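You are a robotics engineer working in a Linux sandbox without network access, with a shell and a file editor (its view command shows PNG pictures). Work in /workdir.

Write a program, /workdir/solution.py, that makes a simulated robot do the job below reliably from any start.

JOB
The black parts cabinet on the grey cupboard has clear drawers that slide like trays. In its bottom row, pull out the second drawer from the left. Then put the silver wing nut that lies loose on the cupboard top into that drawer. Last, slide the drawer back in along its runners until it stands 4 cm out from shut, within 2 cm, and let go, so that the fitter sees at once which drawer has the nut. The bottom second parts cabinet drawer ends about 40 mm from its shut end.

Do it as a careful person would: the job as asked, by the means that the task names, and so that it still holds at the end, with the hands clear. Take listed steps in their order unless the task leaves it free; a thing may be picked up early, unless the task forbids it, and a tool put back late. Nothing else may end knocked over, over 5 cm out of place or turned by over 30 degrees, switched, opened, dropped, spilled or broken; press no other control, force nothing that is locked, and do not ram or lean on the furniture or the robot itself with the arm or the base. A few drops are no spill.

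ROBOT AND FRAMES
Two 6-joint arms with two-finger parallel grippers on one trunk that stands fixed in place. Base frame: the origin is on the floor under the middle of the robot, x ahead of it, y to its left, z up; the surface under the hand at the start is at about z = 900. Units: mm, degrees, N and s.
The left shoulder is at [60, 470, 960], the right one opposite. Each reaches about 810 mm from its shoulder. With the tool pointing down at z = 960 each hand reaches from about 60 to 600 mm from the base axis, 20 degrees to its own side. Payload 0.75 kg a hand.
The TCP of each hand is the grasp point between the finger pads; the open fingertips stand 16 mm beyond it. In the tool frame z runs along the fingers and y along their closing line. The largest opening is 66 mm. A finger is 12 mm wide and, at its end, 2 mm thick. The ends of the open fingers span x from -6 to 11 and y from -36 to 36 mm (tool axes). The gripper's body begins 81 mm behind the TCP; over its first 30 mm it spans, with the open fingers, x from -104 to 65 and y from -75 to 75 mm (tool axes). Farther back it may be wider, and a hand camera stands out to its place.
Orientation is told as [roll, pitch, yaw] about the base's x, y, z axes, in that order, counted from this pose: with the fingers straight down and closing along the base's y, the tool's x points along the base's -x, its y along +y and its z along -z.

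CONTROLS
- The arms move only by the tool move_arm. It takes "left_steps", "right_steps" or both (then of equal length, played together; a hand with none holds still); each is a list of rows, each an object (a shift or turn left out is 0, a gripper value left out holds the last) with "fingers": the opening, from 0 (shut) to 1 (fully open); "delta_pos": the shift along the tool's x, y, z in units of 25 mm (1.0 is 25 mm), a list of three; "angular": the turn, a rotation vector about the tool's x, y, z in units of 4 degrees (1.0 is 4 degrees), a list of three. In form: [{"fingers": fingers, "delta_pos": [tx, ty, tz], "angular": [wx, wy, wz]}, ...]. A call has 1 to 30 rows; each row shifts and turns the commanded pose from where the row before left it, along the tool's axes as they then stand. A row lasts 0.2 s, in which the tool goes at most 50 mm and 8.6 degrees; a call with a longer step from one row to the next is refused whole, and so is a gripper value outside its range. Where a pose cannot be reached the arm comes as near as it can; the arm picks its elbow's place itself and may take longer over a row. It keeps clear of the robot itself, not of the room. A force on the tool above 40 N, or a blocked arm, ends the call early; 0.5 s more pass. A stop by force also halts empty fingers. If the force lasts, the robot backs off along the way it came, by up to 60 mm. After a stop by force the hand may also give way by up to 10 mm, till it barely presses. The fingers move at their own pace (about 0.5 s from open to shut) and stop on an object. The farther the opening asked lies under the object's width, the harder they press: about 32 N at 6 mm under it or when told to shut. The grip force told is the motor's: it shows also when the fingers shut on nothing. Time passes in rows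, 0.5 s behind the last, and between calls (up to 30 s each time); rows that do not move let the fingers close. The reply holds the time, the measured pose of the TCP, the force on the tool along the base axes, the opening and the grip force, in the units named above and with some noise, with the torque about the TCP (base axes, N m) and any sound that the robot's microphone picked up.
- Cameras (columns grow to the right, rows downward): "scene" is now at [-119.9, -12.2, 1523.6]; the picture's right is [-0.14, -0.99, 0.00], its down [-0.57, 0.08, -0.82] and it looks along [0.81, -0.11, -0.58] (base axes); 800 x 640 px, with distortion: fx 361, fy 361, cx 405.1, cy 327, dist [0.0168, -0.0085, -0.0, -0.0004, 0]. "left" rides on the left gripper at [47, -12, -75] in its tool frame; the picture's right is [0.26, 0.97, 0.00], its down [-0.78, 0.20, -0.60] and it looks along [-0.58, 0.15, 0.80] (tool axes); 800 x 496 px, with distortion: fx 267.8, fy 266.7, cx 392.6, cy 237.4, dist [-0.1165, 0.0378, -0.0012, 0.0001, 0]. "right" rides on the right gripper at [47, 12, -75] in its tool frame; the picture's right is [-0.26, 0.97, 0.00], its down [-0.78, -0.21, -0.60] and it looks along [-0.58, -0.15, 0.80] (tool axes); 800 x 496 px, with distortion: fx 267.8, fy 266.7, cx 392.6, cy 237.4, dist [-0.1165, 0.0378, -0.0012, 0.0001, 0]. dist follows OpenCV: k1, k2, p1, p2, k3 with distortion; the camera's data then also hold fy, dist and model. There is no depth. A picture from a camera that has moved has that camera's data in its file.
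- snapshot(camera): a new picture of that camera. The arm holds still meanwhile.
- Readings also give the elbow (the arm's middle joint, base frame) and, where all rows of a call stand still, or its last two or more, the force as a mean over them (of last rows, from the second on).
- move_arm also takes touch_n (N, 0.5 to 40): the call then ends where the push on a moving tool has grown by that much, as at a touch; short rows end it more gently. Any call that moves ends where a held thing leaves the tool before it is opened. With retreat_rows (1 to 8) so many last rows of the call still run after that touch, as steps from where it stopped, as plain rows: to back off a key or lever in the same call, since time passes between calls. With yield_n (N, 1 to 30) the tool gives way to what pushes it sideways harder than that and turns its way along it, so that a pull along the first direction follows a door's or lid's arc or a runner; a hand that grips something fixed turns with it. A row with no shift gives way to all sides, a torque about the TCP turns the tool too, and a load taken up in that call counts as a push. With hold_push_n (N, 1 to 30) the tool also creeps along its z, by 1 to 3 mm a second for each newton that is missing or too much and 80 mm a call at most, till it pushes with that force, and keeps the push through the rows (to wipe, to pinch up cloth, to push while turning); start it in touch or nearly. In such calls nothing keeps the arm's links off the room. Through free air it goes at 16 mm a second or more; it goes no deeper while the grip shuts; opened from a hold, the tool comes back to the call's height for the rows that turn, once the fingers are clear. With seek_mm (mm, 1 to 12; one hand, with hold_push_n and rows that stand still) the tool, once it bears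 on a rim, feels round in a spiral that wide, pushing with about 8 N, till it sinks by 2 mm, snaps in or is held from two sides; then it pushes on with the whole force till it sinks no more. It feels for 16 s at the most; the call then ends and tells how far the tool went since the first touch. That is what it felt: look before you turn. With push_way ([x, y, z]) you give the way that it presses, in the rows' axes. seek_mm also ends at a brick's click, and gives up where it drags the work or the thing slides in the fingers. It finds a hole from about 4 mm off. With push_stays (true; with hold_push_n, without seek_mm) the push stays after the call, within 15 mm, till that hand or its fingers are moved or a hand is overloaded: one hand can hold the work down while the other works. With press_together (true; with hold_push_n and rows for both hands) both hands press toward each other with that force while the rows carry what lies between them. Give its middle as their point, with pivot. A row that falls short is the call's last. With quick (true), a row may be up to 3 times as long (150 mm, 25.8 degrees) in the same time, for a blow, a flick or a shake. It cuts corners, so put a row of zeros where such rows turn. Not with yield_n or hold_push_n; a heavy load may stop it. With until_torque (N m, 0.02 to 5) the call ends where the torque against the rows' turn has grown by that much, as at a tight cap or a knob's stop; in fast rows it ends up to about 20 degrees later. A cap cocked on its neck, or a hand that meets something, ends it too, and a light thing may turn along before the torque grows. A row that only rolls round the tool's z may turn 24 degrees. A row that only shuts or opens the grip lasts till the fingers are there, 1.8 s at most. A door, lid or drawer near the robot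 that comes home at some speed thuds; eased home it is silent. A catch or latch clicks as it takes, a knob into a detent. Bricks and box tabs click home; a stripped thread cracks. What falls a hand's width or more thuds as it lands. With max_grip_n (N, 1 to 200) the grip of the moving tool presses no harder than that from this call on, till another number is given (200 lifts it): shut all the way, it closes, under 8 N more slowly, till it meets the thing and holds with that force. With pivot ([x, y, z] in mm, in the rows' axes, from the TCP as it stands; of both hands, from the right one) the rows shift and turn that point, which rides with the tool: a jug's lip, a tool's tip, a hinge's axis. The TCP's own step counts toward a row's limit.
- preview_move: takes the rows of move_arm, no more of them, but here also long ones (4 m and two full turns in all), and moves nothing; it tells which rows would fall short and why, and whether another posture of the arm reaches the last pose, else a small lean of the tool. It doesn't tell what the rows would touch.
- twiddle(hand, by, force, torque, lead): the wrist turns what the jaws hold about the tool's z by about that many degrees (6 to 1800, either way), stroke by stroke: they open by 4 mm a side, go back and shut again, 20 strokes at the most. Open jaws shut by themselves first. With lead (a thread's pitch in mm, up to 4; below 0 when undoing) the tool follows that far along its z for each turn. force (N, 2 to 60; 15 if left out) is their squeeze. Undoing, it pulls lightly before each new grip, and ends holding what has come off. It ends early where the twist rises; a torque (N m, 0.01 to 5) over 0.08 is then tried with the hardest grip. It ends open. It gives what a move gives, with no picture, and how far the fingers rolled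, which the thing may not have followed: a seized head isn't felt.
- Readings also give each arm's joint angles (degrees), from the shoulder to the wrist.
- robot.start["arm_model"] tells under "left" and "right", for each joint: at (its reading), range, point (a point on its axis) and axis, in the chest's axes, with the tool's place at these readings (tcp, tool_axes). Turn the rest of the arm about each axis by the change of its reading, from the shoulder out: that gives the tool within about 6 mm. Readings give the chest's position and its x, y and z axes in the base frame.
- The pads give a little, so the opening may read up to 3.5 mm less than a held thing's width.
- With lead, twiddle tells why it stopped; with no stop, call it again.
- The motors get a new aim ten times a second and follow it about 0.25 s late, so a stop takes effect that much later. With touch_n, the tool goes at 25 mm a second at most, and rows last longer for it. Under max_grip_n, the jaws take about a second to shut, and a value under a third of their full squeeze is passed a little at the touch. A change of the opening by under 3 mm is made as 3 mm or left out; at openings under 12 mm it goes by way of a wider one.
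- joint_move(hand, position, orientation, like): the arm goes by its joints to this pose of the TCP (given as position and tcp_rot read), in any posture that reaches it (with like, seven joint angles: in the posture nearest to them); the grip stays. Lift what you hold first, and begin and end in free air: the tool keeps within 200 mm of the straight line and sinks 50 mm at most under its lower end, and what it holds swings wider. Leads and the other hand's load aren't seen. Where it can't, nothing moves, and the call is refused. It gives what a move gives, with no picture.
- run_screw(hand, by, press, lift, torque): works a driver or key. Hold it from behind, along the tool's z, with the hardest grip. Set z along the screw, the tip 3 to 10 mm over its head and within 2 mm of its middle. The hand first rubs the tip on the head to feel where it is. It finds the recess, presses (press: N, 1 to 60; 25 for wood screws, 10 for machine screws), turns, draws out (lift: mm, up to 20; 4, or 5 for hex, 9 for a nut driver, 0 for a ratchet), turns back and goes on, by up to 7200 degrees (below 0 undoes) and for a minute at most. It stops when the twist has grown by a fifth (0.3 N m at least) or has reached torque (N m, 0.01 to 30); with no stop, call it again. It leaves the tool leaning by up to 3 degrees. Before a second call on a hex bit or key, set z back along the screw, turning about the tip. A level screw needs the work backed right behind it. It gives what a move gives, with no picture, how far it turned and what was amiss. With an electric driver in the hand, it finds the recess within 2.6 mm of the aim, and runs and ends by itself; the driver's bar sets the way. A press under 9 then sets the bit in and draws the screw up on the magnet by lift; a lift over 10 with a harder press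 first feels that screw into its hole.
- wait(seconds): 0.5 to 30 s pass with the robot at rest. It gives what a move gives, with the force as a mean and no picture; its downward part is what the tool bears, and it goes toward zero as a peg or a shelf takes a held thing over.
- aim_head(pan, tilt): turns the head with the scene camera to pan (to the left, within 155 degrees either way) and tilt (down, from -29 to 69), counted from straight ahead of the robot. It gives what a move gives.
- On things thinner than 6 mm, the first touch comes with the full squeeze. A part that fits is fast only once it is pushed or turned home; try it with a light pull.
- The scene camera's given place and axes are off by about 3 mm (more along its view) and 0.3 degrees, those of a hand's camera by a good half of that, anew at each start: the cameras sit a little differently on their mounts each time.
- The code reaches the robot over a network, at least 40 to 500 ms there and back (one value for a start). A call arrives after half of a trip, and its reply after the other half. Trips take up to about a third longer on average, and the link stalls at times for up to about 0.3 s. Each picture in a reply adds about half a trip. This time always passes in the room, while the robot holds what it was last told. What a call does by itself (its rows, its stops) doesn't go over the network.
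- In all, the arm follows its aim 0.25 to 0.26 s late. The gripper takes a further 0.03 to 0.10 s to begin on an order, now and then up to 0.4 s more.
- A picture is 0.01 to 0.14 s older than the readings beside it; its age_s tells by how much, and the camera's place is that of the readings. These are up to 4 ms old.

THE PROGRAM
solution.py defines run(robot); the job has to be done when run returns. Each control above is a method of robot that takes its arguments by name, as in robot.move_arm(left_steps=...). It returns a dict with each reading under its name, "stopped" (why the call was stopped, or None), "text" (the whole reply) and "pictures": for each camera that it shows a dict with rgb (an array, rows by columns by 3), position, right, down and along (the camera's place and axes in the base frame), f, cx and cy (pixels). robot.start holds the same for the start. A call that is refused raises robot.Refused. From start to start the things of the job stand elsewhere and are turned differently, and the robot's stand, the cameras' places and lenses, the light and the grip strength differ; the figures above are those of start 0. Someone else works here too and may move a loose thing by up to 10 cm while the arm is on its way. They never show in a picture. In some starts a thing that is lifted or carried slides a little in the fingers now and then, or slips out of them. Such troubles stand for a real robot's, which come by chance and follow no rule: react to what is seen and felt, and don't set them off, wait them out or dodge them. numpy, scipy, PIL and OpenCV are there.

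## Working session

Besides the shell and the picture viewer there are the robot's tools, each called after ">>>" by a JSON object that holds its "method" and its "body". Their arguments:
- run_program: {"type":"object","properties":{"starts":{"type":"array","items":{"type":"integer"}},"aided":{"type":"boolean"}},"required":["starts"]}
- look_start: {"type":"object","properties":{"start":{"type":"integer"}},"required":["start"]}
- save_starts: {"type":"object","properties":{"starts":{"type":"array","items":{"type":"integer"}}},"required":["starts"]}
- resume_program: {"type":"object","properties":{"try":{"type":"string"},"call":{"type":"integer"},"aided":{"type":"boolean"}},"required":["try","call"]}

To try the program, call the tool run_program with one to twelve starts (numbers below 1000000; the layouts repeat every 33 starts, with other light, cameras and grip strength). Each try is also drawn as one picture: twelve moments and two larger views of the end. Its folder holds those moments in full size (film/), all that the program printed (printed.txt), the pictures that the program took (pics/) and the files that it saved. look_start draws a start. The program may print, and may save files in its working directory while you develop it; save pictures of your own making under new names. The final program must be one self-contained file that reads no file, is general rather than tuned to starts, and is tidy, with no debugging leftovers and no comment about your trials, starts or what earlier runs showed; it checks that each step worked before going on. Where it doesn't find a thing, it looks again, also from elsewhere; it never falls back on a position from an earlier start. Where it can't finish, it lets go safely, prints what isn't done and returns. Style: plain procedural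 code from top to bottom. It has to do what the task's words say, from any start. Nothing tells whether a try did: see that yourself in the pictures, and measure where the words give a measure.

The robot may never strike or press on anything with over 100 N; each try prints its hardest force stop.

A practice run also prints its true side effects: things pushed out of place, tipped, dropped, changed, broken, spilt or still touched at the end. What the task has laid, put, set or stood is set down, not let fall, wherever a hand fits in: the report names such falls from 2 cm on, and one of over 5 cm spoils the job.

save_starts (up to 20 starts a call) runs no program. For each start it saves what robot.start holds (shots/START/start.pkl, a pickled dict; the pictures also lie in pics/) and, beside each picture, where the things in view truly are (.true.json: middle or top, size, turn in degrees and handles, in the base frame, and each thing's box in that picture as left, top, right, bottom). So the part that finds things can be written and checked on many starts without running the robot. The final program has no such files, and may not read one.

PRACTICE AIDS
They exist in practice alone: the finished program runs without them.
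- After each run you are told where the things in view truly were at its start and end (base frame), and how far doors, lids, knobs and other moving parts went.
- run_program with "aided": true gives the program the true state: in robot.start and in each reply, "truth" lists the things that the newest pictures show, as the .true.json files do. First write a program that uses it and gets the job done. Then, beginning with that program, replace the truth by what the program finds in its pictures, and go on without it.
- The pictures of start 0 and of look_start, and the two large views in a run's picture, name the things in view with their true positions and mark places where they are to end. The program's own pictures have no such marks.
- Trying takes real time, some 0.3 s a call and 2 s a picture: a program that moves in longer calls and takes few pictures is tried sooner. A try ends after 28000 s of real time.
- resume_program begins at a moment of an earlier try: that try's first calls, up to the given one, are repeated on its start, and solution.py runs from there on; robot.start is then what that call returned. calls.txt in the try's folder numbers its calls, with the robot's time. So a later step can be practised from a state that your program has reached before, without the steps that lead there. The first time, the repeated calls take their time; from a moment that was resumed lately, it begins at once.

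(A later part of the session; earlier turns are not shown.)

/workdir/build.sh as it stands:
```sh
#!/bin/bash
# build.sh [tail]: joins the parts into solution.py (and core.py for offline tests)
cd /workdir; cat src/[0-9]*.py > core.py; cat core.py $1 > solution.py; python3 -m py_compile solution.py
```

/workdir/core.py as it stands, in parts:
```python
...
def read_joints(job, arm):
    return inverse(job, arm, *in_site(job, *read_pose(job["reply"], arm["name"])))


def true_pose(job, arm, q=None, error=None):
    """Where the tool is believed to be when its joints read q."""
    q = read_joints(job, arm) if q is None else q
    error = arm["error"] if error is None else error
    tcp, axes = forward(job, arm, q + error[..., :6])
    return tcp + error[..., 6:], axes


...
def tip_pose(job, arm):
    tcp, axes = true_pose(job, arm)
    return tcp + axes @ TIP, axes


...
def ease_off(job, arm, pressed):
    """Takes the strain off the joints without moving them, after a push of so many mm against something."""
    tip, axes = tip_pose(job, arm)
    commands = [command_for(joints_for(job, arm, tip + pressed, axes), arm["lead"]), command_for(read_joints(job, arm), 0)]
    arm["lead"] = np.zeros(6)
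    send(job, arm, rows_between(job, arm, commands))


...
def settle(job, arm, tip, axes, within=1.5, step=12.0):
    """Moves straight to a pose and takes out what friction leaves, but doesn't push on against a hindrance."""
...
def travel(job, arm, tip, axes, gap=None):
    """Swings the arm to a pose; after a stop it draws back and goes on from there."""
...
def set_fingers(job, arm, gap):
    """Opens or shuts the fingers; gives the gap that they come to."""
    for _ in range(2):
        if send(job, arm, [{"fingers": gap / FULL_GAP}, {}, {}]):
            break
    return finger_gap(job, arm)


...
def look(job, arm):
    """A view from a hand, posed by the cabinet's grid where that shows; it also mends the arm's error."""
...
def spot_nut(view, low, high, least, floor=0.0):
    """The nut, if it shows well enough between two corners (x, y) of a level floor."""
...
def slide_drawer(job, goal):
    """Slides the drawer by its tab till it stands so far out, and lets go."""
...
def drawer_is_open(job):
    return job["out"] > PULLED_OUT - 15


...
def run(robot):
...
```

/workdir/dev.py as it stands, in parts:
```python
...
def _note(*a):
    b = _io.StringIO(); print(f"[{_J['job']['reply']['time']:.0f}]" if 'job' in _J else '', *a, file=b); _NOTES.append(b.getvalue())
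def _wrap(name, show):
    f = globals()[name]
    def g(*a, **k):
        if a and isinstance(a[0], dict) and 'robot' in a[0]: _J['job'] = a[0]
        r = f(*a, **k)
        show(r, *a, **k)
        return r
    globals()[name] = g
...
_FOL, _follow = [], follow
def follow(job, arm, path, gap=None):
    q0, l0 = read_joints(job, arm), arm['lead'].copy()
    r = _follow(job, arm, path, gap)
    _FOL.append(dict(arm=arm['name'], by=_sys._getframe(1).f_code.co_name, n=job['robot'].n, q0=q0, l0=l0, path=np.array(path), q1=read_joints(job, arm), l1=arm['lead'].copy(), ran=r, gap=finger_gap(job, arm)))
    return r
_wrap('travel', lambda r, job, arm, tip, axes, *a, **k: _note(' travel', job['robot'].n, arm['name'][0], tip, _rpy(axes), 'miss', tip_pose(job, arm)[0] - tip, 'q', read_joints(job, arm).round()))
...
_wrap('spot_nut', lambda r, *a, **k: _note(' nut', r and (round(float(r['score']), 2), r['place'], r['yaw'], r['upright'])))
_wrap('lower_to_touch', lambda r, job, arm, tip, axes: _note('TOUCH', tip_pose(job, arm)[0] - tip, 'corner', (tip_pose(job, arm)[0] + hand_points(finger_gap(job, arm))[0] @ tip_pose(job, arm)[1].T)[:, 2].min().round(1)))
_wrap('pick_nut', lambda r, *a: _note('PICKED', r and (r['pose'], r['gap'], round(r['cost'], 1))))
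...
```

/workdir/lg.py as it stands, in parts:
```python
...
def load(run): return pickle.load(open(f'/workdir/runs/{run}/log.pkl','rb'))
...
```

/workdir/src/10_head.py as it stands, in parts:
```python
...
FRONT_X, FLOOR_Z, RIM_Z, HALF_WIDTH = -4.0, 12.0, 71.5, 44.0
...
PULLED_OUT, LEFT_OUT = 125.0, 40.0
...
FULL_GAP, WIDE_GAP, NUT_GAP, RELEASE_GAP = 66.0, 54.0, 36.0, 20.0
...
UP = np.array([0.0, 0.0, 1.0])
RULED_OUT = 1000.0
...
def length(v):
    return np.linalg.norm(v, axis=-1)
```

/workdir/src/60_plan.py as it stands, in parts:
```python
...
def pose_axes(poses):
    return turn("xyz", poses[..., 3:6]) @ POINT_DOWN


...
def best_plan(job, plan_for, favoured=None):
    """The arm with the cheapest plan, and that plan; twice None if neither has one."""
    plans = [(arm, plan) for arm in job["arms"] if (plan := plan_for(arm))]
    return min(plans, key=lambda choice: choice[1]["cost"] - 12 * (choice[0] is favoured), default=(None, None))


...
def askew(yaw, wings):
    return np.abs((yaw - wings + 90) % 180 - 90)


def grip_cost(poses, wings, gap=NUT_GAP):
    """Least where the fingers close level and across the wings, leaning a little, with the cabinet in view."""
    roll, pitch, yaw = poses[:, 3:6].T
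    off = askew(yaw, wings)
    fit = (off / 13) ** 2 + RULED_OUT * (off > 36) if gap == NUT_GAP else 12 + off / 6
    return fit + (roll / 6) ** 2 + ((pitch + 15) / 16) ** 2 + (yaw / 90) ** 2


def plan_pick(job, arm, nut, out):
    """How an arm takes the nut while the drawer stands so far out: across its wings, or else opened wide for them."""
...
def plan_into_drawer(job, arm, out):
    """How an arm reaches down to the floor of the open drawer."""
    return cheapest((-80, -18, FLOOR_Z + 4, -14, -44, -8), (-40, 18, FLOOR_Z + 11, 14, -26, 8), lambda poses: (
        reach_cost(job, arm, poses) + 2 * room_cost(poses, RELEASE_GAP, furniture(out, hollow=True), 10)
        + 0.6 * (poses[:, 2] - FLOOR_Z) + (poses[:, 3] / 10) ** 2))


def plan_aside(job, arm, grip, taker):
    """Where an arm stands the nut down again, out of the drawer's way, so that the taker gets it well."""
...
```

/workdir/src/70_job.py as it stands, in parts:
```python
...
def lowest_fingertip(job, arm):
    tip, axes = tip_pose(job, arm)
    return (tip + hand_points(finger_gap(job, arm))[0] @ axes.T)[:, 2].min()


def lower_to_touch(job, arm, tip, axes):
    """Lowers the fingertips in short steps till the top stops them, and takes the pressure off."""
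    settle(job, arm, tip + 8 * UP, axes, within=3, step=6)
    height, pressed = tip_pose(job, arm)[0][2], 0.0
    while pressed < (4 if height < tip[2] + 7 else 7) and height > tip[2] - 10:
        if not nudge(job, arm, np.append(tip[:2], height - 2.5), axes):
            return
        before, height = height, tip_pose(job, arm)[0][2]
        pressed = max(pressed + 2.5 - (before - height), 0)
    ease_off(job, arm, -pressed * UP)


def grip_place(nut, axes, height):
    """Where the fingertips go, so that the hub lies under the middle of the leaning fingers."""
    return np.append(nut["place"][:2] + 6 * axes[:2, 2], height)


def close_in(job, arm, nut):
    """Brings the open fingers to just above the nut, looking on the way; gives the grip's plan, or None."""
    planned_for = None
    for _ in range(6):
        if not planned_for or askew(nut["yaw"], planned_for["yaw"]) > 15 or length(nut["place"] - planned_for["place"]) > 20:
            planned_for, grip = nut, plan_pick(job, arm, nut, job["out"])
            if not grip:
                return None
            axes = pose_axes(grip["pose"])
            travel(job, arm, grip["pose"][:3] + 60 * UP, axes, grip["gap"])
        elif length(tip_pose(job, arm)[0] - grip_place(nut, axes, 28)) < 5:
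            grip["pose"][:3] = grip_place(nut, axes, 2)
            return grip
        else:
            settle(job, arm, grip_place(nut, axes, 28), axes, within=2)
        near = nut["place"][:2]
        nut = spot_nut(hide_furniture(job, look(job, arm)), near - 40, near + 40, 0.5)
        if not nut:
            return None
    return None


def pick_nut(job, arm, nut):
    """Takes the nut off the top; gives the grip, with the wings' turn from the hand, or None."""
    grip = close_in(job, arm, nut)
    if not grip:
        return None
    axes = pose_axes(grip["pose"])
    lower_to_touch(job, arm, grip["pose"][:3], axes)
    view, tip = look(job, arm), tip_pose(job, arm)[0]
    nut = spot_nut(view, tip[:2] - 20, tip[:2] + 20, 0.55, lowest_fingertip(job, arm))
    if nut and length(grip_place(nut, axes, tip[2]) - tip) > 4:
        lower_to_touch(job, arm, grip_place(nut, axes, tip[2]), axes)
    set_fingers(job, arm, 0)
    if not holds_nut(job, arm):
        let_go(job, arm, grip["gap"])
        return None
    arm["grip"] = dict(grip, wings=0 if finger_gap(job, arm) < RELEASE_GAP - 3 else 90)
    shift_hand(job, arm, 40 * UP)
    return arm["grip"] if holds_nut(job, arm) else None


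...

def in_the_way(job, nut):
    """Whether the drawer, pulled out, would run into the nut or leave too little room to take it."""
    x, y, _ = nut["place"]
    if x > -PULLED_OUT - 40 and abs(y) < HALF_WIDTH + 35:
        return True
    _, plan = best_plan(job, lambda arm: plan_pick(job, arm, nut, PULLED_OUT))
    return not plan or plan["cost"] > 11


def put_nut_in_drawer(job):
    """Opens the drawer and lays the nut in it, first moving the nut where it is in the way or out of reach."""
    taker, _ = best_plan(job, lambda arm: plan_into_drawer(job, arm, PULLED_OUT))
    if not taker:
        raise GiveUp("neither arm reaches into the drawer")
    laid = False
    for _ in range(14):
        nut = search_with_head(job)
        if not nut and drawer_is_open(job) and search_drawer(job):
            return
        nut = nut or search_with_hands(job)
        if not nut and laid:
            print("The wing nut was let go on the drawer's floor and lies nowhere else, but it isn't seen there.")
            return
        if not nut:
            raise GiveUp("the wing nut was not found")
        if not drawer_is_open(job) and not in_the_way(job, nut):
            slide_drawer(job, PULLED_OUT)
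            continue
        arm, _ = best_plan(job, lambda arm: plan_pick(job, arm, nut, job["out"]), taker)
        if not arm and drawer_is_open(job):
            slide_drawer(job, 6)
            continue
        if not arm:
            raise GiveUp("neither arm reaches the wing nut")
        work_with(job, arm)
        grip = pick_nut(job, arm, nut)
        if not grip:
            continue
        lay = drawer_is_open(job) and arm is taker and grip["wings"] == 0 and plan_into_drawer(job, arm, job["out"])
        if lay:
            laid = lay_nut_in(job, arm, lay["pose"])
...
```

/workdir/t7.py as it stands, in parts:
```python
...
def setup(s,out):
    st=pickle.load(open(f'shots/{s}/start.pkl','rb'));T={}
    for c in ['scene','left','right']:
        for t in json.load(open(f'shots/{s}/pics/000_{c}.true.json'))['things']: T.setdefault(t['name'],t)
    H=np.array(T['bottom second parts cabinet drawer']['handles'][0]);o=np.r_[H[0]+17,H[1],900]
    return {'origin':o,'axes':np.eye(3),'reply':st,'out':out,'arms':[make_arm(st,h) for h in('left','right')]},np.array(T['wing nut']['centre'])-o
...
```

```bash
cd /workdir && python3 - <<'EOF'
p='src/70_job.py'; s=open(p).read()
a=s.index('def lower_to_touch('); b=s.index('def grip_place(')
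s=s[:a]+'''def sink_to_touch(job, arm):
    """Lets the shoulder sink in short steps till the top stops the fingertips, and takes the pressure off."""
    q = read_joints(job, arm)
    step = np.array([0, 1.0, 0, 0, 0, 0])
    step *= 2.5 / (true_pose(job, arm, q)[0][2] - true_pose(job, arm, q + step)[0][2])
    pressed, enough = 0.0, 6.5 - 2.5 * arm["lead"][1]
    while pressed < enough and lowest_fingertip(job, arm) > -15:
        before = lowest_fingertip(job, arm)
        if not follow(job, arm, [read_joints(job, arm) + step]):
            return
        sunk = before - lowest_fingertip(job, arm)
        pressed, enough = (max(2.5 - sunk, 0), 4) if sunk > 1.2 else (pressed + 2.5 - sunk, enough)
    ease_off(job, arm, -pressed * UP)


def lower_to_touch(job, arm, tip, axes):
    settle(job, arm, tip + 11 * UP, axes, within=2, step=6)
    sink_to_touch(job, arm)


'''+s[b:]
s=s.replace('''    planned_for = None
    for _ in range(6):
        if not planned_for or askew(nut["yaw"], planned_for["yaw"]) > 15 or length(nut["place"] - planned_for["place"]) > 20:
            planned_for, grip = nut, plan_pick(job, arm, nut, job["out"])
            if not grip:
                return None
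            axes = pose_axes(grip["pose"])
            travel(job, arm, grip["pose"][:3] + 60 * UP, axes, grip["gap"])
        elif length(tip_pose(job, arm)[0] - grip_place(nut, axes, 28)) < 5:
''','''    grip = None
    for attempt in range(6):
        if not grip or not suits(grip, nut):
            grip = plan_pick(job, arm, nut, job["out"])
            if not grip:
                return None
            axes = pose_axes(grip["pose"])
            travel(job, arm, grip["pose"][:3] + 60 * UP, axes, grip["gap"])
        elif length(tip_pose(job, arm)[0] - grip_place(nut, axes, 28)) < 3 + 2 * attempt:
''')
s=s.replace('''def close_in(''','''def suits(grip, nut):
    """Whether a planned grip still does for the nut as it is seen now."""
    near = length(grip["pose"][:2] - nut["place"][:2]) < 22
    return near and (grip["gap"] == WIDE_GAP or askew(grip["pose"][5], nut["yaw"]) < 46)


def close_in(''')
s=s.replace('''    view, tip = look(job, arm), tip_pose(job, arm)[0]
    nut = spot_nut(view, tip[:2] - 20, tip[:2] + 20, 0.55, lowest_fingertip(job, arm))
    if nut and length(grip_place(nut, axes, tip[2]) - tip) > 4:
        lower_to_touch(job, arm, grip_place(nut, axes, tip[2]), axes)
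    set_fingers(job, arm, 0)
''','''    view = look(job, arm)
    tip, top = tip_pose(job, arm)[0], lowest_fingertip(job, arm)
    nut = spot_nut(view, tip[:2] - 20, tip[:2] + 20, 0.62, top)
    if nut and length(grip_place(nut, axes, tip[2]) - tip) > 4:
        lower_to_touch(job, arm, grip_place(nut, axes, tip[2] - 4), axes)
    set_fingers(job, arm, RELEASE_GAP - 2)
    sink_to_touch(job, arm)
    set_fingers(job, arm, 0)
''')
a=s.index('def in_the_way('); b=s.index('def put_nut_in_drawer(')
s=s[:a]+'''def hindrance(job, nut):
    """How much harder the nut is to take with the drawer pulled out than with it shut."""
    plans = [best_plan(job, lambda arm: plan_pick(job, arm, nut, out))[1] for out in (PULLED_OUT, 0)]
    with_open, with_shut = (plan["cost"] if plan else RULED_OUT for plan in plans)
    return with_open - with_shut


def in_the_way(job, nut):
    """Whether the drawer, pulled out, would run into the nut or leave too little room to take it."""
    x, y, _ = nut["place"]
    return x > -PULLED_OUT - 40 and abs(y) < HALF_WIDTH + 35 or hindrance(job, nut) > 5


'''+s[b:]
s=s.replace('''        arm, _ = best_plan(job, lambda arm: plan_pick(job, arm, nut, job["out"]), taker)
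        if not arm and drawer_is_open(job):
            slide_drawer(job, 6)
            continue
''','''        if drawer_is_open(job) and hindrance(job, nut) > 14:
            slide_drawer(job, 6)
            continue
        arm, _ = best_plan(job, lambda arm: plan_pick(job, arm, nut, job["out"]), taker)
''')
s=s.replace("for _ in range(14):","for _ in range(16):")
open(p,'w').write(s)
p='src/60_plan.py'; s=open(p).read()
s=s.replace('choice[1]["cost"] - 12 * (choice[0] is favoured)','choice[1]["cost"] - 4 * (choice[0] is favoured)')
s=s.replace("    return fit + (roll / 6) ** 2 + ((pitch + 15) / 16) ** 2 + (yaw / 90) ** 2","    lean = (roll / 5) ** 2 + ((pitch + 15) / 16) ** 2 + (np.minimum(pitch + 33, 0) / 6) ** 2\n    return fit + lean + (yaw / 90) ** 2")
open(p,'w').write(s)
p='dev.py'; s=open(p).read()
a=s.index("_wrap('lower_to_touch'"); b=s.index('\n',a)
s=s[:a]+"_wrap('sink_to_touch', lambda r, job, arm: _note('TOUCH', tip_pose(job, arm)[0], 'corner', lowest_fingertip(job, arm).round(1)))\n_wrap('hindrance', lambda r, job, nut: _note(' hindrance', round(r, 1)))"+s[b:]
s=s.replace("    r = _follow(job, arm, path, gap)\n","    r = _follow(job, arm, path, gap)\n    if _sys._getframe(1).f_code.co_name == 'sink_to_touch': _note('     sink', lowest_fingertip(job, arm).round(1), np.round(job['reply'][arm['name'] + '_ft_force']))\n")
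open(p,'w').write(s)
EOF
./build.sh dev.py; cat > t8.py <<'EOF'
from t7 import *
np.set_printoptions(precision=0,suppress=True,linewidth=200)
def sim(s):
    job,n=setup(s,0.); T={t['name']:t for c in ['scene','left','right'] for t in json.load(open(f'shots/{s}/pics/000_{c}.true.json'))['things']}
    nut={'place':np.r_[n[:2],5.],'yaw':T['wing nut']['yaw']}; r=f'{s}'
    taker,_=best_plan(job,lambda arm:plan_into_drawer(job,arm,PULLED_OUT))
    for k in range(5):
        if not drawer_is_open(job) and not in_the_way(job,nut): job['out']=125.; r+=' open'
        arm,g=best_plan(job,lambda arm:plan_pick(job,arm,nut,job['out']),taker)
        r+=f" {arm['name'][0]}{g['pose'][3:]}{g['cost']:.0f}"
        if drawer_is_open(job) and arm is taker: break
        a=plan_aside(job,arm,dict(g,wings=0),taker); r+=f" ->{a['pose'][:2]}{a['cost']:.0f}"; nut={'place':np.r_[a['pose'][:2],5.],'yaw':a['pose'][5]}
    return r
with Pool(2) as P: print('\n'.join(P.map(sim,range(33))))
EOF
time python3 t8.py
```

```text
0 open l[ -1. -23. -69.]1
1 open l[  2. -12. -65.]1
2 open r[ -0. -15.  16.]0 ->[-206. -104.]2 l[  0. -20. -28.]0
3 open r[ -0. -15. -24.]0 ->[-196.  -68.]1 l[ -1. -25. -22.]1
4 open l[  0. -14. -35.]0
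5 r[ -0. -16.  61.]0 ->[-210. -183.]0 open r[ -0. -15. -12.]0
6 l[  0. -21. -63.]1 ->[-207.   91.]0 open l[  3. -11.  -7.]1
7 open r[ -0. -19.  12.]0 ->[-205.  -88.]2 l[ -2. -29.  -5.]1
8 open r[  0. -15.  55.]0 ->[-196.  -68.]1 l[ -1. -25. -22.]1
9 l[  0. -31. -58.]2 ->[-211.  107.]0 open l[  0. -16.  22.]0
10 open r[  0. -15.  58.]0
11 open l[ -0. -15. -18.]0
12 open l[ -0. -22. -55.]1
13 open r[ -0. -15.  42.]0 ->[-196.  -68.]1 l[ -1. -25. -22.]1
14 open l[ -1. -32. -26.]1
15 open l[  3. -15. -64.]3
16 open r[  0. -16. -65.]1 ->[-195.  -66.]2 l[ -1. -26. -20.]1
17 open l[   4.  -33. -103.]5
18 open l[ -0. -24. -38.]1
19 open r[ -1. -24.  86.]1 ->[-205.  -92.]2 l[ -1. -29.  -8.]1
20 open r[ -0. -15. -20.]0
21 open r[  0. -21. -14.]0 ->[-204.  -86.]2 l[ -3. -29.  -3.]1
22 open r[ -1. -11.  51.]0 ->[-200. -112.]2 l[ -1. -22. -28.]0
23 open l[  0. -16. -63.]1
24 l[  0. -26. -70.]1 ->[-208.   95.]0 open l[  2. -13.   0.]0
25 open l[ -0. -15. -15.]0
26 open l[  0. -22. -49.]0
27 r[  2. -20. -43.]1 ->[-212. -167.]0 open r[ -0. -15. -23.]0
28 r[  0. -16.  91.]1 ->[-210. -183.]0 open r[ -0. -15. -12.]0
29 open r[ -0. -15.  61.]0 ->[-205. -126.]3 l[ -1. -32. -26.]1
30 open r[  6. -17.  -4.]2
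31 open r[ -0. -16.  24.]0 ->[-196.  -68.]1 l[ -1. -25. -22.]1
32 r[  7. -33. -41.]7 ->[-213.   85.]1 open l[ -0. -15.  34.]0
real	2m22.217s
user	4m18.314s
sys	0m4.045s
```

>>> {"method": "run_program", "body": {"starts": [49,60,35,43,63,52], "aided": true}}

```text
start 49: the program ran to its end; ended at 176 s after 113 calls; force stops 0; side effects: none; picture: runs/012_start49/film.png
truly, at the start (base frame, mm): bottom second parts cabinet drawer middle [638.0, 18.0, 929.0], slid to 0.0 (shut 0.0, open 125.0); wing nut middle [411.0, -156.0, 910.0], turned 113.0 degrees; bottom second parts cabinet drawer inside top [640.0, 18.0, 912.0], turned -90.0 degrees; safety goggles middle [468.0, 480.0, 997.0], turned -100.0 degrees; torch middle [468.0, 800.0, 982.0], turned -70.0 degrees; top tool cabinet drawer middle [419.0, 650.0, 872.0], slid to 0.0 (shut 0.0, open 375.0); measuring jug middle [341.0, -400.0, 972.0], turned -70.0 degrees; washer middle [614.0, -176.0, 1132.0], turned -70.0 degrees; top third parts cabinet drawer middle [638.0, -79.0, 1148.0], slid to 0.0 (shut 0.0, open 125.0); nut middle [615.0, 22.0, 1135.0], turned -74.0 degrees; top right parts cabinet drawer middle [638.0, -176.0, 1148.0], slid to 0.0 (shut 0.0, open 125.0); second third parts cabinet drawer middle [638.0, -79.0, 1075.0], slid to 0.0 (shut 0.0, open 125.0); second right parts cabinet drawer middle [638.0, -176.0, 1075.0], slid to 0.0 (shut 0.0, open 125.0); top second parts cabinet drawer middle [638.0, 18.0, 1148.0], slid to 0.0 (shut 0.0, open 125.0); washer middle [659.0, -173.0, 1132.0], turned -60.0 degrees; second second parts cabinet drawer middle [638.0, 18.0, 1075.0], slid to 0.0 (shut 0.0, open 125.0)
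truly, at the end (base frame, mm): bottom second parts cabinet drawer middle [600.0, 18.0, 929.0], slid to 37.6 (shut 0.0, open 125.0); wing nut middle [595.0, 6.0, 921.0], turned 175.0 degrees; bottom second parts cabinet drawer inside top [602.0, 18.0, 912.0], turned -90.0 degrees; measuring jug middle [341.0, -400.0, 972.0], turned -70.0 degrees; safety goggles middle [468.0, 480.0, 997.0], turned -100.0 degrees; top tool cabinet drawer middle [419.0, 650.0, 872.0], slid to 0.0 (shut 0.0, open 375.0); torch middle [468.0, 800.0, 982.0], turned -70.0 degrees
truly, parts that move: bottom second parts cabinet drawer slides from 0 (shut) to 125 (open) mm: 0 at the start, 0 to 124.4 on the way, 37.6 at the end; top tool cabinet drawer slides from 0 (shut) to 375 (open) mm: 0 at the start, 0 to 0 on the way, 0 at the end; top third parts cabinet drawer slides from 0 (shut) to 125 (open) mm: 0 at the start, 0 to 0 on the way, 0 at the end; top right parts cabinet drawer slides from 0 (shut) to 125 (open) mm: 0 at the start, 0 to 0 on the way, 0 at the end; second third parts cabinet drawer slides from 0 (shut) to 125 (open) mm: 0 at the start, 0 to 0 on the way, 0 at the end; second right parts cabinet drawer slides from 0 (shut) to 125 (open) mm: 0 at the start, 0 to 0 on the way, 0 at the end; top second parts cabinet drawer slides from 0 (shut) to 125 (open) mm: 0 at the start, 0 to 0 on the way, 0 at the end; second second parts cabinet drawer slides from 0 (shut) to 125 (open) mm: 0 at the start, 0 to 0 on the way, 0 at the end
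Done: the wing nut is in the drawer, which stands 39 mm out.

start 60: the program ran to its end; ended at 241 s after 112 calls; force stops 0; side effects: none; picture: runs/012_start60/film.png
truly, at the start (base frame, mm): bottom second parts cabinet drawer middle [638.0, -32.0, 929.0], slid to 0.0 (shut 0.0, open 125.0); wing nut middle [475.0, -117.0, 910.0], turned 131.0 degrees; bottom second parts cabinet drawer inside top [640.0, -32.0, 912.0], turned -90.0 degrees; measuring jug middle [403.0, -413.0, 972.0], turned -70.0 degrees; washer middle [615.0, -226.0, 1132.0], turned -70.0 degrees; washer middle [614.0, 62.0, 1132.0], turned -76.0 degrees; top right parts cabinet drawer middle [638.0, -225.0, 1148.0], slid to 0.0 (shut 0.0, open 125.0); top third parts cabinet drawer middle [638.0, -128.0, 1148.0], slid to 0.0 (shut 0.0, open 125.0); nut middle [614.0, -28.0, 1135.0], turned -74.0 degrees; second right parts cabinet drawer middle [638.0, -225.0, 1075.0], slid to 0.0 (shut 0.0, open 125.0); second third parts cabinet drawer middle [638.0, -128.0, 1075.0], slid to 0.0 (shut 0.0, open 125.0); nut middle [614.0, 69.0, 1062.0], turned -57.0 degrees; washer middle [660.0, -223.0, 1132.0], turned -60.0 degrees; top left parts cabinet drawer middle [638.0, 66.0, 1148.0], slid to 0.0 (shut 0.0, open 125.0); top second parts cabinet drawer middle [638.0, -32.0, 1148.0], slid to 0.0 (shut 0.0, open 125.0); second left parts cabinet drawer middle [638.0, 66.0, 1075.0], slid to 0.0 (shut 0.0, open 125.0)
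truly, at the end (base frame, mm): bottom second parts cabinet drawer middle [602.0, -32.0, 929.0], slid to 35.5 (shut 0.0, open 125.0); wing nut middle [599.0, -26.0, 921.0], turned 179.0 degrees; bottom second parts cabinet drawer inside top [604.0, -32.0, 912.0], turned -90.0 degrees; measuring jug middle [403.0, -413.0, 972.0], turned -70.0 degrees; safety goggles middle [468.0, 430.0, 997.0], turned -100.0 degrees; top tool cabinet drawer middle [419.0, 600.0, 872.0], slid to 0.0 (shut 0.0, open 375.0); torch middle [468.0, 750.0, 982.0], turned -70.0 degrees; washer middle [615.0, -226.0, 1132.0], turned -70.0 degrees; second tool cabinet drawer middle [419.0, 600.0, 779.0], slid to 0.0 (shut 0.0, open 375.0); top right parts cabinet drawer middle [638.0, -225.0, 1148.0], slid to 0.0 (shut 0.0, open 125.0)
truly, parts that move: bottom second parts cabinet drawer slides from 0 (shut) to 125 (open) mm: 0 at the start, 0 to 122.3 on the way, 35.5 at the end; top right parts cabinet drawer slides from 0 (shut) to 125 (open) mm: 0 at the start, 0 to 0 on the way, 0 at the end; top third parts cabinet drawer slides from 0 (shut) to 125 (open) mm: 0 at the start, 0 to 0 on the way, 0 at the end; second right parts cabinet drawer slides from 0 (shut) to 125 (open) mm: 0 at the start, 0 to 0 on the way, 0 at the end; second third parts cabinet drawer slides from 0 (shut) to 125 (open) mm: 0 at the start, 0 to 0 on the way, 0 at the end; top left parts cabinet drawer slides from 0 (shut) to 125 (open) mm: 0 at the start, 0 to 0 on the way, 0 at the end; top second parts cabinet drawer slides from 0 (shut) to 125 (open) mm: 0 at the start, 0 to 0 on the way, 0 at the end; second left parts cabinet drawer slides from 0 (shut) to 125 (open) mm: 0 at the start, 0 to 0 on the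 way, 0 at the end
Done: the wing nut is in the drawer, which stands 39 mm out.

start 35: the program ran to its end; ended at 196 s after 113 calls; force stops 0; side effects: none; picture: runs/012_start35/film.png
truly, at the start (base frame, mm): bottom second parts cabinet drawer middle [638.0, 68.0, 929.0], slid to 0.0 (shut 0.0, open 125.0); wing nut middle [347.0, -79.0, 910.0], turned -163.0 degrees; bottom second parts cabinet drawer inside top [640.0, 68.0, 912.0], turned -90.0 degrees; measuring jug middle [346.0, -350.0, 972.0], turned -70.0 degrees; washer middle [614.0, -126.0, 1132.0], turned -70.0 degrees; washer middle [615.0, 162.0, 1132.0], turned -76.0 degrees; nut middle [615.0, 72.0, 1135.0], turned -74.0 degrees; top right parts cabinet drawer middle [638.0, -126.0, 1148.0], slid to 0.0 (shut 0.0, open 125.0); nut middle [615.0, 169.0, 1062.0], turned -57.0 degrees; top third parts cabinet drawer middle [638.0, -29.0, 1148.0], slid to 0.0 (shut 0.0, open 125.0); second right parts cabinet drawer middle [638.0, -126.0, 1075.0], slid to 0.0 (shut 0.0, open 125.0); top left parts cabinet drawer middle [638.0, 165.0, 1148.0], slid to 0.0 (shut 0.0, open 125.0); top second parts cabinet drawer middle [638.0, 68.0, 1148.0], slid to 0.0 (shut 0.0, open 125.0); second third parts cabinet drawer middle [638.0, -29.0, 1075.0], slid to 0.0 (shut 0.0, open 125.0); washer middle [659.0, -123.0, 1132.0], turned -60.0 degrees; second left parts cabinet drawer middle [638.0, 165.0, 1075.0], slid to 0.0 (shut 0.0, open 125.0)
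truly, at the end (base frame, mm): bottom second parts cabinet drawer middle [602.0, 68.0, 929.0], slid to 36.3 (shut 0.0, open 125.0); wing nut middle [589.0, 72.0, 921.0], turned -172.0 degrees; bottom second parts cabinet drawer inside top [603.0, 68.0, 912.0], turned -90.0 degrees; measuring jug middle [346.0, -350.0, 972.0], turned -70.0 degrees; safety goggles middle [468.0, 530.0, 997.0], turned -100.0 degrees; top tool cabinet drawer middle [419.0, 700.0, 872.0], slid to 0.0 (shut 0.0, open 375.0)
truly, parts that move: bottom second parts cabinet drawer slides from 0 (shut) to 125 (open) mm: 0 at the start, 0 to 123.8 on the way, 36.3 at the end; top right parts cabinet drawer slides from 0 (shut) to 125 (open) mm: 0 at the start, 0 to 0 on the way, 0 at the end; top third parts cabinet drawer slides from 0 (shut) to 125 (open) mm: 0 at the start, 0 to 0 on the way, 0 at the end; second right parts cabinet drawer slides from 0 (shut) to 125 (open) mm: 0 at the start, 0 to 0 on the way, 0 at the end; top left parts cabinet drawer slides from 0 (shut) to 125 (open) mm: 0 at the start, 0 to 0 on the way, 0 at the end; top second parts cabinet drawer slides from 0 (shut) to 125 (open) mm: 0 at the start, 0 to 0 on the way, 0 at the end; second third parts cabinet drawer slides from 0 (shut) to 125 (open) mm: 0 at the start, 0 to 0 on the way, 0 at the end; second left parts cabinet drawer slides from 0 (shut) to 125 (open) mm: 0 at the start, 0 to 0 on the way, 0 at the end
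Done: the wing nut is in the drawer, which stands 39 mm out.

start 43: the program ran to its end; ended at 140 s after 74 calls; force stops 0; side effects: none; picture: runs/012_start43/film.png
truly, at the start (base frame, mm): bottom second parts cabinet drawer middle [638.0, -32.0, 929.0], slid to 0.0 (shut 0.0, open 125.0); wing nut middle [466.0, -135.0, 910.0], turned -120.0 degrees; bottom second parts cabinet drawer inside top [639.0, -32.0, 912.0], turned -90.0 degrees; measuring jug middle [403.0, -399.0, 972.0], turned -70.0 degrees; washer middle [614.0, -226.0, 1132.0], turned -70.0 degrees; washer middle [615.0, 62.0, 1132.0], turned -76.0 degrees; top right parts cabinet drawer middle [638.0, -226.0, 1148.0], slid to 0.0 (shut 0.0, open 125.0); top third parts cabinet drawer middle [638.0, -129.0, 1148.0], slid to 0.0 (shut 0.0, open 125.0); nut middle [615.0, 69.0, 1062.0], turned -57.0 degrees; second right parts cabinet drawer middle [638.0, -226.0, 1075.0], slid to 0.0 (shut 0.0, open 125.0); nut middle [614.0, -28.0, 1135.0], turned -74.0 degrees; second third parts cabinet drawer middle [638.0, -129.0, 1075.0], slid to 0.0 (shut 0.0, open 125.0); top left parts cabinet drawer middle [638.0, 65.0, 1148.0], slid to 0.0 (shut 0.0, open 125.0); washer middle [659.0, -223.0, 1132.0], turned -60.0 degrees; second left parts cabinet drawer middle [638.0, 65.0, 1075.0], slid to 0.0 (shut 0.0, open 125.0); top second parts cabinet drawer middle [638.0, -32.0, 1148.0], slid to 0.0 (shut 0.0, open 125.0)
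truly, at the end (base frame, mm): bottom second parts cabinet drawer middle [599.0, -32.0, 929.0], slid to 38.7 (shut 0.0, open 125.0); wing nut middle [593.0, -14.0, 917.0], turned -137.0 degrees; bottom second parts cabinet drawer inside top [601.0, -32.0, 912.0], turned -90.0 degrees; safety goggles middle [468.0, 430.0, 997.0], turned -100.0 degrees; measuring jug middle [403.0, -399.0, 972.0], turned -70.0 degrees; top tool cabinet drawer middle [419.0, 600.0, 872.0], slid to 0.0 (shut 0.0, open 375.0); torch middle [468.0, 750.0, 982.0], turned -70.0 degrees; washer middle [614.0, -226.0, 1132.0], turned -70.0 degrees; second tool cabinet drawer middle [419.0, 600.0, 779.0], slid to 0.0 (shut 0.0, open 375.0); top right parts cabinet drawer middle [638.0, -226.0, 1148.0], slid to 0.0 (shut 0.0, open 125.0)
truly, parts that move: bottom second parts cabinet drawer slides from 0 (shut) to 125 (open) mm: 0 at the start, 0 to 124.8 on the way, 38.7 at the end; top right parts cabinet drawer slides from 0 (shut) to 125 (open) mm: 0 at the start, 0 to 0 on the way, 0 at the end; top third parts cabinet drawer slides from 0 (shut) to 125 (open) mm: 0 at the start, 0 to 0 on the way, 0 at the end; second right parts cabinet drawer slides from 0 (shut) to 125 (open) mm: 0 at the start, 0 to 0 on the way, 0 at the end; second third parts cabinet drawer slides from 0 (shut) to 125 (open) mm: 0 at the start, 0 to 0 on the way, 0 at the end; top left parts cabinet drawer slides from 0 (shut) to 125 (open) mm: 0 at the start, 0 to 0 on the way, 0 at the end; second left parts cabinet drawer slides from 0 (shut) to 125 (open) mm: 0 at the start, 0 to 0 on the way, 0 at the end; top second parts cabinet drawer slides from 0 (shut) to 125 (open) mm: 0 at the start, 0 to 0 on the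 way, 0 at the end
Done: the wing nut is in the drawer, which stands 40 mm out.

start 63: the program ran to its end; ended at 116 s after 66 calls; force stops 0; side effects: none; picture: runs/012_start63/film.png
truly, at the start (base frame, mm): bottom second parts cabinet drawer middle [638.0, -82.0, 929.0], slid to 0.0 (shut 0.0, open 125.0); wing nut middle [464.0, -175.0, 910.0], turned 174.0 degrees; bottom second parts cabinet drawer inside top [639.0, -82.0, 912.0], turned -90.0 degrees; washer middle [614.0, -276.0, 1132.0], turned -70.0 degrees; washer middle [615.0, 12.0, 1132.0], turned -76.0 degrees; top third parts cabinet drawer middle [638.0, -179.0, 1148.0], slid to 0.0 (shut 0.0, open 125.0); nut middle [615.0, 19.0, 1062.0], turned -57.0 degrees; top right parts cabinet drawer middle [638.0, -276.0, 1148.0], slid to 0.0 (shut 0.0, open 125.0); nut middle [614.0, -78.0, 1135.0], turned -74.0 degrees; second third parts cabinet drawer middle [638.0, -179.0, 1075.0], slid to 0.0 (shut 0.0, open 125.0); second right parts cabinet drawer middle [638.0, -276.0, 1075.0], slid to 0.0 (shut 0.0, open 125.0); top left parts cabinet drawer middle [638.0, 15.0, 1148.0], slid to 0.0 (shut 0.0, open 125.0); second left parts cabinet drawer middle [638.0, 15.0, 1075.0], slid to 0.0 (shut 0.0, open 125.0); top second parts cabinet drawer middle [638.0, -82.0, 1148.0], slid to 0.0 (shut 0.0, open 125.0); safety goggles middle [468.0, 380.0, 997.0], turned -100.0 degrees; washer middle [659.0, -273.0, 1132.0], turned -60.0 degrees
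truly, at the end (base frame, mm): bottom second parts cabinet drawer middle [596.0, -82.0, 929.0], slid to 41.4 (shut 0.0, open 125.0); wing nut middle [597.0, -78.0, 921.0], turned 180.0 degrees; bottom second parts cabinet drawer inside top [598.0, -82.0, 912.0], turned -90.0 degrees; safety goggles middle [468.0, 380.0, 997.0], turned -100.0 degrees; measuring jug middle [522.0, -500.0, 972.0], turned -70.0 degrees; top tool cabinet drawer middle [419.0, 550.0, 872.0], slid to 0.0 (shut 0.0, open 375.0); torch middle [468.0, 700.0, 982.0], turned -70.0 degrees; washer middle [614.0, -276.0, 1132.0], turned -70.0 degrees; top right parts cabinet drawer middle [638.0, -276.0, 1148.0], slid to 0.0 (shut 0.0, open 125.0); second tool cabinet drawer middle [419.0, 550.0, 779.0], slid to 0.0 (shut 0.0, open 375.0); second right parts cabinet drawer middle [638.0, -276.0, 1075.0], slid to 0.0 (shut 0.0, open 125.0); flat screwdriver middle [628.0, 600.0, 975.0], turned -85.0 degrees; washer middle [659.0, -273.0, 1132.0], turned -60.0 degrees
truly, parts that move: bottom second parts cabinet drawer slides from 0 (shut) to 125 (open) mm: 0 at the start, 0 to 124.8 on the way, 41.4 at the end; top third parts cabinet drawer slides from 0 (shut) to 125 (open) mm: 0 at the start, 0 to 0 on the way, 0 at the end; top right parts cabinet drawer slides from 0 (shut) to 125 (open) mm: 0 at the start, 0 to 0 on the way, 0 at the end; second third parts cabinet drawer slides from 0 (shut) to 125 (open) mm: 0 at the start, 0 to 0 on the way, 0 at the end; second right parts cabinet drawer slides from 0 (shut) to 125 (open) mm: 0 at the start, 0 to 0 on the way, 0 at the end; top left parts cabinet drawer slides from 0 (shut) to 125 (open) mm: 0 at the start, 0 to 0 on the way, 0 at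 the end; second left parts cabinet drawer slides from 0 (shut) to 125 (open) mm: 0 at the start, 0 to 0 on the way, 0 at the end; top second parts cabinet drawer slides from 0 (shut) to 125 (open) mm: 0 at the start, 0 to 0 on the way, 0 at the end
Done: the wing nut is in the drawer, which stands 41 mm out.

start 52: the program ran to its end; ended at 167 s after 104 calls; force stops 0; side effects: none; picture: runs/012_start52/film.png
truly, at the start (base frame, mm): bottom second parts cabinet drawer middle [688.0, 68.0, 929.0], slid to 0.0 (shut 0.0, open 125.0); wing nut middle [448.0, -9.0, 910.0], turned 90.0 degrees; bottom second parts cabinet drawer inside top [690.0, 68.0, 912.0], turned -90.0 degrees; measuring jug middle [418.0, -350.0, 972.0], turned -70.0 degrees; washer middle [664.0, 162.0, 1132.0], turned -76.0 degrees; nut middle [664.0, 169.0, 1062.0], turned -57.0 degrees; nut middle [664.0, 72.0, 1135.0], turned -74.0 degrees; top left parts cabinet drawer middle [688.0, 166.0, 1148.0], slid to 0.0 (shut 0.0, open 125.0); washer middle [665.0, -126.0, 1132.0], turned -70.0 degrees; second left parts cabinet drawer middle [688.0, 166.0, 1075.0], slid to 0.0 (shut 0.0, open 125.0); top second parts cabinet drawer middle [688.0, 68.0, 1148.0], slid to 0.0 (shut 0.0, open 125.0); washer middle [709.0, 167.0, 1132.0], turned -64.0 degrees; safety goggles middle [518.0, 530.0, 997.0], turned -100.0 degrees; top right parts cabinet drawer middle [688.0, -125.0, 1148.0], slid to 0.0 (shut 0.0, open 125.0); top third parts cabinet drawer middle [688.0, -29.0, 1148.0], slid to 0.0 (shut 0.0, open 125.0); second second parts cabinet drawer middle [688.0, 68.0, 1075.0], slid to 0.0 (shut 0.0, open 125.0)
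truly, at the end (base frame, mm): bottom second parts cabinet drawer middle [647.0, 68.0, 929.0], slid to 40.4 (shut 0.0, open 125.0); wing nut middle [646.0, 58.0, 922.0], turned -11.0 degrees; bottom second parts cabinet drawer inside top [649.0, 68.0, 912.0], turned -90.0 degrees; measuring jug middle [418.0, -350.0, 972.0], turned -70.0 degrees; safety goggles middle [518.0, 530.0, 997.0], turned -100.0 degrees; top tool cabinet drawer middle [469.0, 700.0, 872.0], slid to 0.0 (shut 0.0, open 375.0)
truly, parts that move: bottom second parts cabinet drawer slides from 0 (shut) to 125 (open) mm: 0 at the start, 0 to 124.8 on the way, 40.4 at the end; top left parts cabinet drawer slides from 0 (shut) to 125 (open) mm: 0 at the start, 0 to 0 on the way, 0 at the end; second left parts cabinet drawer slides from 0 (shut) to 125 (open) mm: 0 at the start, 0 to 0 on the way, 0 at the end; top second parts cabinet drawer slides from 0 (shut) to 125 (open) mm: 0 at the start, 0 to 0 on the way, 0 at the end; top right parts cabinet drawer slides from 0 (shut) to 125 (open) mm: 0 at the start, 0 to 0 on the way, 0 at the end; top third parts cabinet drawer slides from 0 (shut) to 125 (open) mm: 0 at the start, 0 to 0 on the way, 0 at the end; second second parts cabinet drawer slides from 0 (shut) to 125 (open) mm: 0 at the start, 0 to 0 on the way, 0 at the end; second right parts cabinet drawer slides from 0 (shut) to 125 (open) mm: 0 at the start, 0 to 0 on the way, 0 at the end
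Done: the wing nut is in the drawer, which stands 41 mm out.
```

```bash
cd /workdir && cat > brief.sh <<'EOF'
#!/bin/bash
# brief.sh run...: the picks and lays of dev runs
for r in "$@"; do echo "== $r"; grep "TOUCH\|fingers 0\|fingers 18\|PICKED\|LAID\|STOPPED\|SOUND\|nut None\|fingers 20\|ASIDE" runs/$r/notes.txt | sed 's/np.float64//;s/array//;s/  */ /g' | cut -c1-75 | paste -sd'|' | sed 's/PICKED/\nPICKED/g'; done
EOF
chmod +x brief.sh; ./brief.sh 012_start43 012_start60 012_start52; grep -h -B1 -A4 "fingers 20" runs/012_start43/notes.txt | cut -c1-130; grep -h "look" runs/012_start43/notes.txt | sed -n 8,16p | cut -c1-120
```

```text
== 012_start43
[59] nut None|[59] 
PICKED None|[87] TOUCH [ -68.2 -154.3 3.8] corner -0.4|[87] nut None|[89] fingers 18.0 -> 17.9 0.1 tip [ -67.6 -153.7 5.5]|[93] TOUCH [ -68.3 -153.4 1.9] corner -1.5|[94] fingers 0 -> 11.7 23.6 tip [ -68.3 -153.1 2.1]|[96] 
PICKED (([ -66.8, -151.4, 2. , -6. , -28.6, 50.4]), 36.0, (3.8))|[109] fingers 20.0 -> 19.9 0.1 tip [-54. 4.6 20.6]|[114] LAID True [-53.5 4.5 21.5 4.3 -34.2 -0. ]
== 012_start60
[44] TOUCH [-93.5 -89.6 8.2] corner 5.8|[54] TOUCH [-94.5 -83.6 7.9] corner 5.5|[56] fingers 18.0 -> 17.9 0.1 tip [-94.5 -83.8 8. ]|[62] TOUCH [-95.7 -84.6 7. ] corner 4.9|[64] fingers 0 -> 11.8 24.7 tip [-95.6 -84.4 7.3]|[66] 
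PICKED (([-91.1, -88.4, 2. , 2.3, -22.3, -43. ]), 36.0, (0.8))|[83] TOUCH [-211.6 -169.7 7.3] corner 5.1|[88] ASIDE [-209.2 -166.9 2. 2.3 -22.3 -20.3 -1.6 -16.6 -23.4]|[168] TOUCH [-213.6 -175.1 6.5] corner 4.5|[171] fingers 18.0 -> 17.9 0.1 tip [-213. -174.6 7.2]|[176] TOUCH [-213.6 -176.2 5.8] corner 3.9|[178] fingers 0 -> 11.5 24.9 tip [-213.5 -176. 6.3]|[180] 
PICKED (([-211.2, -173.3, 2. , -0.1, -16. , -23.4]), 36.0, (0.1))|[197] fingers 20.0 -> 19.6 0.0 tip [-54.3 6. 18.4]|[203] LAID True [-54.8 5.9 18.5 5.6 -33. -0.2]
== 012_start52
[67] TOUCH [-170.2 -78.4 6.5] corner 4.3|[69] fingers 18.0 -> 17.9 0.1 tip [-169.8 -78.2 7.2]|[72] TOUCH [-170.1 -78.3 4.7] corner 2.6|[73] fingers 0 -> 11.7 21.5 tip [-169.6 -78.5 7.3]|[75] 
PICKED (([-169.3, -76.7, 2. , 0.3, -21.6, 74. ]), 36.0, (1.0))|[87] TOUCH [-206.5 -113.3 7.8] corner 5.7|[91] ASIDE [-204.1 -113.9 2. 0.3 -21.6 -22.3 2.5 -32.5 -30.5]|[117] TOUCH [-195.2 -116.2 7. ] corner 4.4|[119] fingers 18.0 -> 17.9 0.2 tip [-196.7 -118.4 8.9]|[122] TOUCH [-195.7 -118.2 8.3] corner 5.8|[124] fingers 0 -> 11.7 21.4 tip [-195.8 -118. 10.7]|[126] 
PICKED (([-194.8, -120.6, 2. , -1. , -28.1, -26.2]), 36.0, (0.9))|[136] fingers 20.0 -> 19.7 0.0 tip [-57.1 -6.8 21.9]|[141] LAID True [-56.7 -6.3 22. -5.6 -32.2 0.1]
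[108]    move 54 [-53.5   4.5  21.5] miss [-0.1  0.1  1.1] lead [1. 1. 1.] F [1. 3. 6.]
[109]  fingers 20.0 -> 19.9 0.1 tip [-54.    4.6  20.6]
[112]    move 56 [-53.5   4.5 101.5] miss [-0.7  1.5  1. ] lead [ 1.  1. -1.] F [-18. -22.  -8.]
[114]  fingers 66.0 -> 65.5 0.0 tip [-54.3   6.3 102.1]
[114] LAID True [-53.5   4.5  21.5   4.3 -34.2  -0. ]
[114] look 15 r 55 tip [-54.8   6.  102.1] gap 65.5  Tout 124.8 Tnut [-56.9  17.7  19.4] y-137.0 t114
[87] look 11 r 29 tip [ -68.2 -154.1    3.8] gap 35.9  Tout 124.8 Tnut [ -64.9 -152.3   12.4] y-125.0 t0
[102] look 12 r 49 tip [-61.9   1.6 106. ] gap 11.7  Tout 124.8 Tnut [-58.9   0.7 116.4] y-180.0 t10
[104] look 13 r 36 tip [-52.6   5.3  83.4] gap 11.7  Tout 124.8 Tnut [-48.9   4.7  93.4] y-180.0 t10
[106] look 14 r 26 tip [-53.    4.7  52.5] gap 11.7  Tout 124.8 Tnut [-49.9   4.7  62.4] y-179.0 t10
[114] look 15 r 55 tip [-54.8   6.  102.1] gap 65.5  Tout 124.8 Tnut [-56.9  17.7  19.4] y-137.0 t114
[117] look 16 r 83 tip [-183.1   -1.4   67.3] gap 65.5  Tout 124.8 Tnut [-56.9  17.7  19.4] y-137.0 t114
[119] look 17 r 74 tip [-158.5    0.1   44. ] gap 65.5  Tout 124.8 Tnut [-56.9  17.7  19.4] y-137.0 t114
[126] look 18 r 51 tip [-54.8   1.6  42.3] gap 55.4  Tout 43.6 Tnut [24.1 17.7 19.4] y-137.0 t114
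[128] look 19 r 51 tip [-49.8   1.4  42.3] gap 55.4  Tout 38.9 Tnut [29.1 17.7 19.4] y-137.0 t114
```

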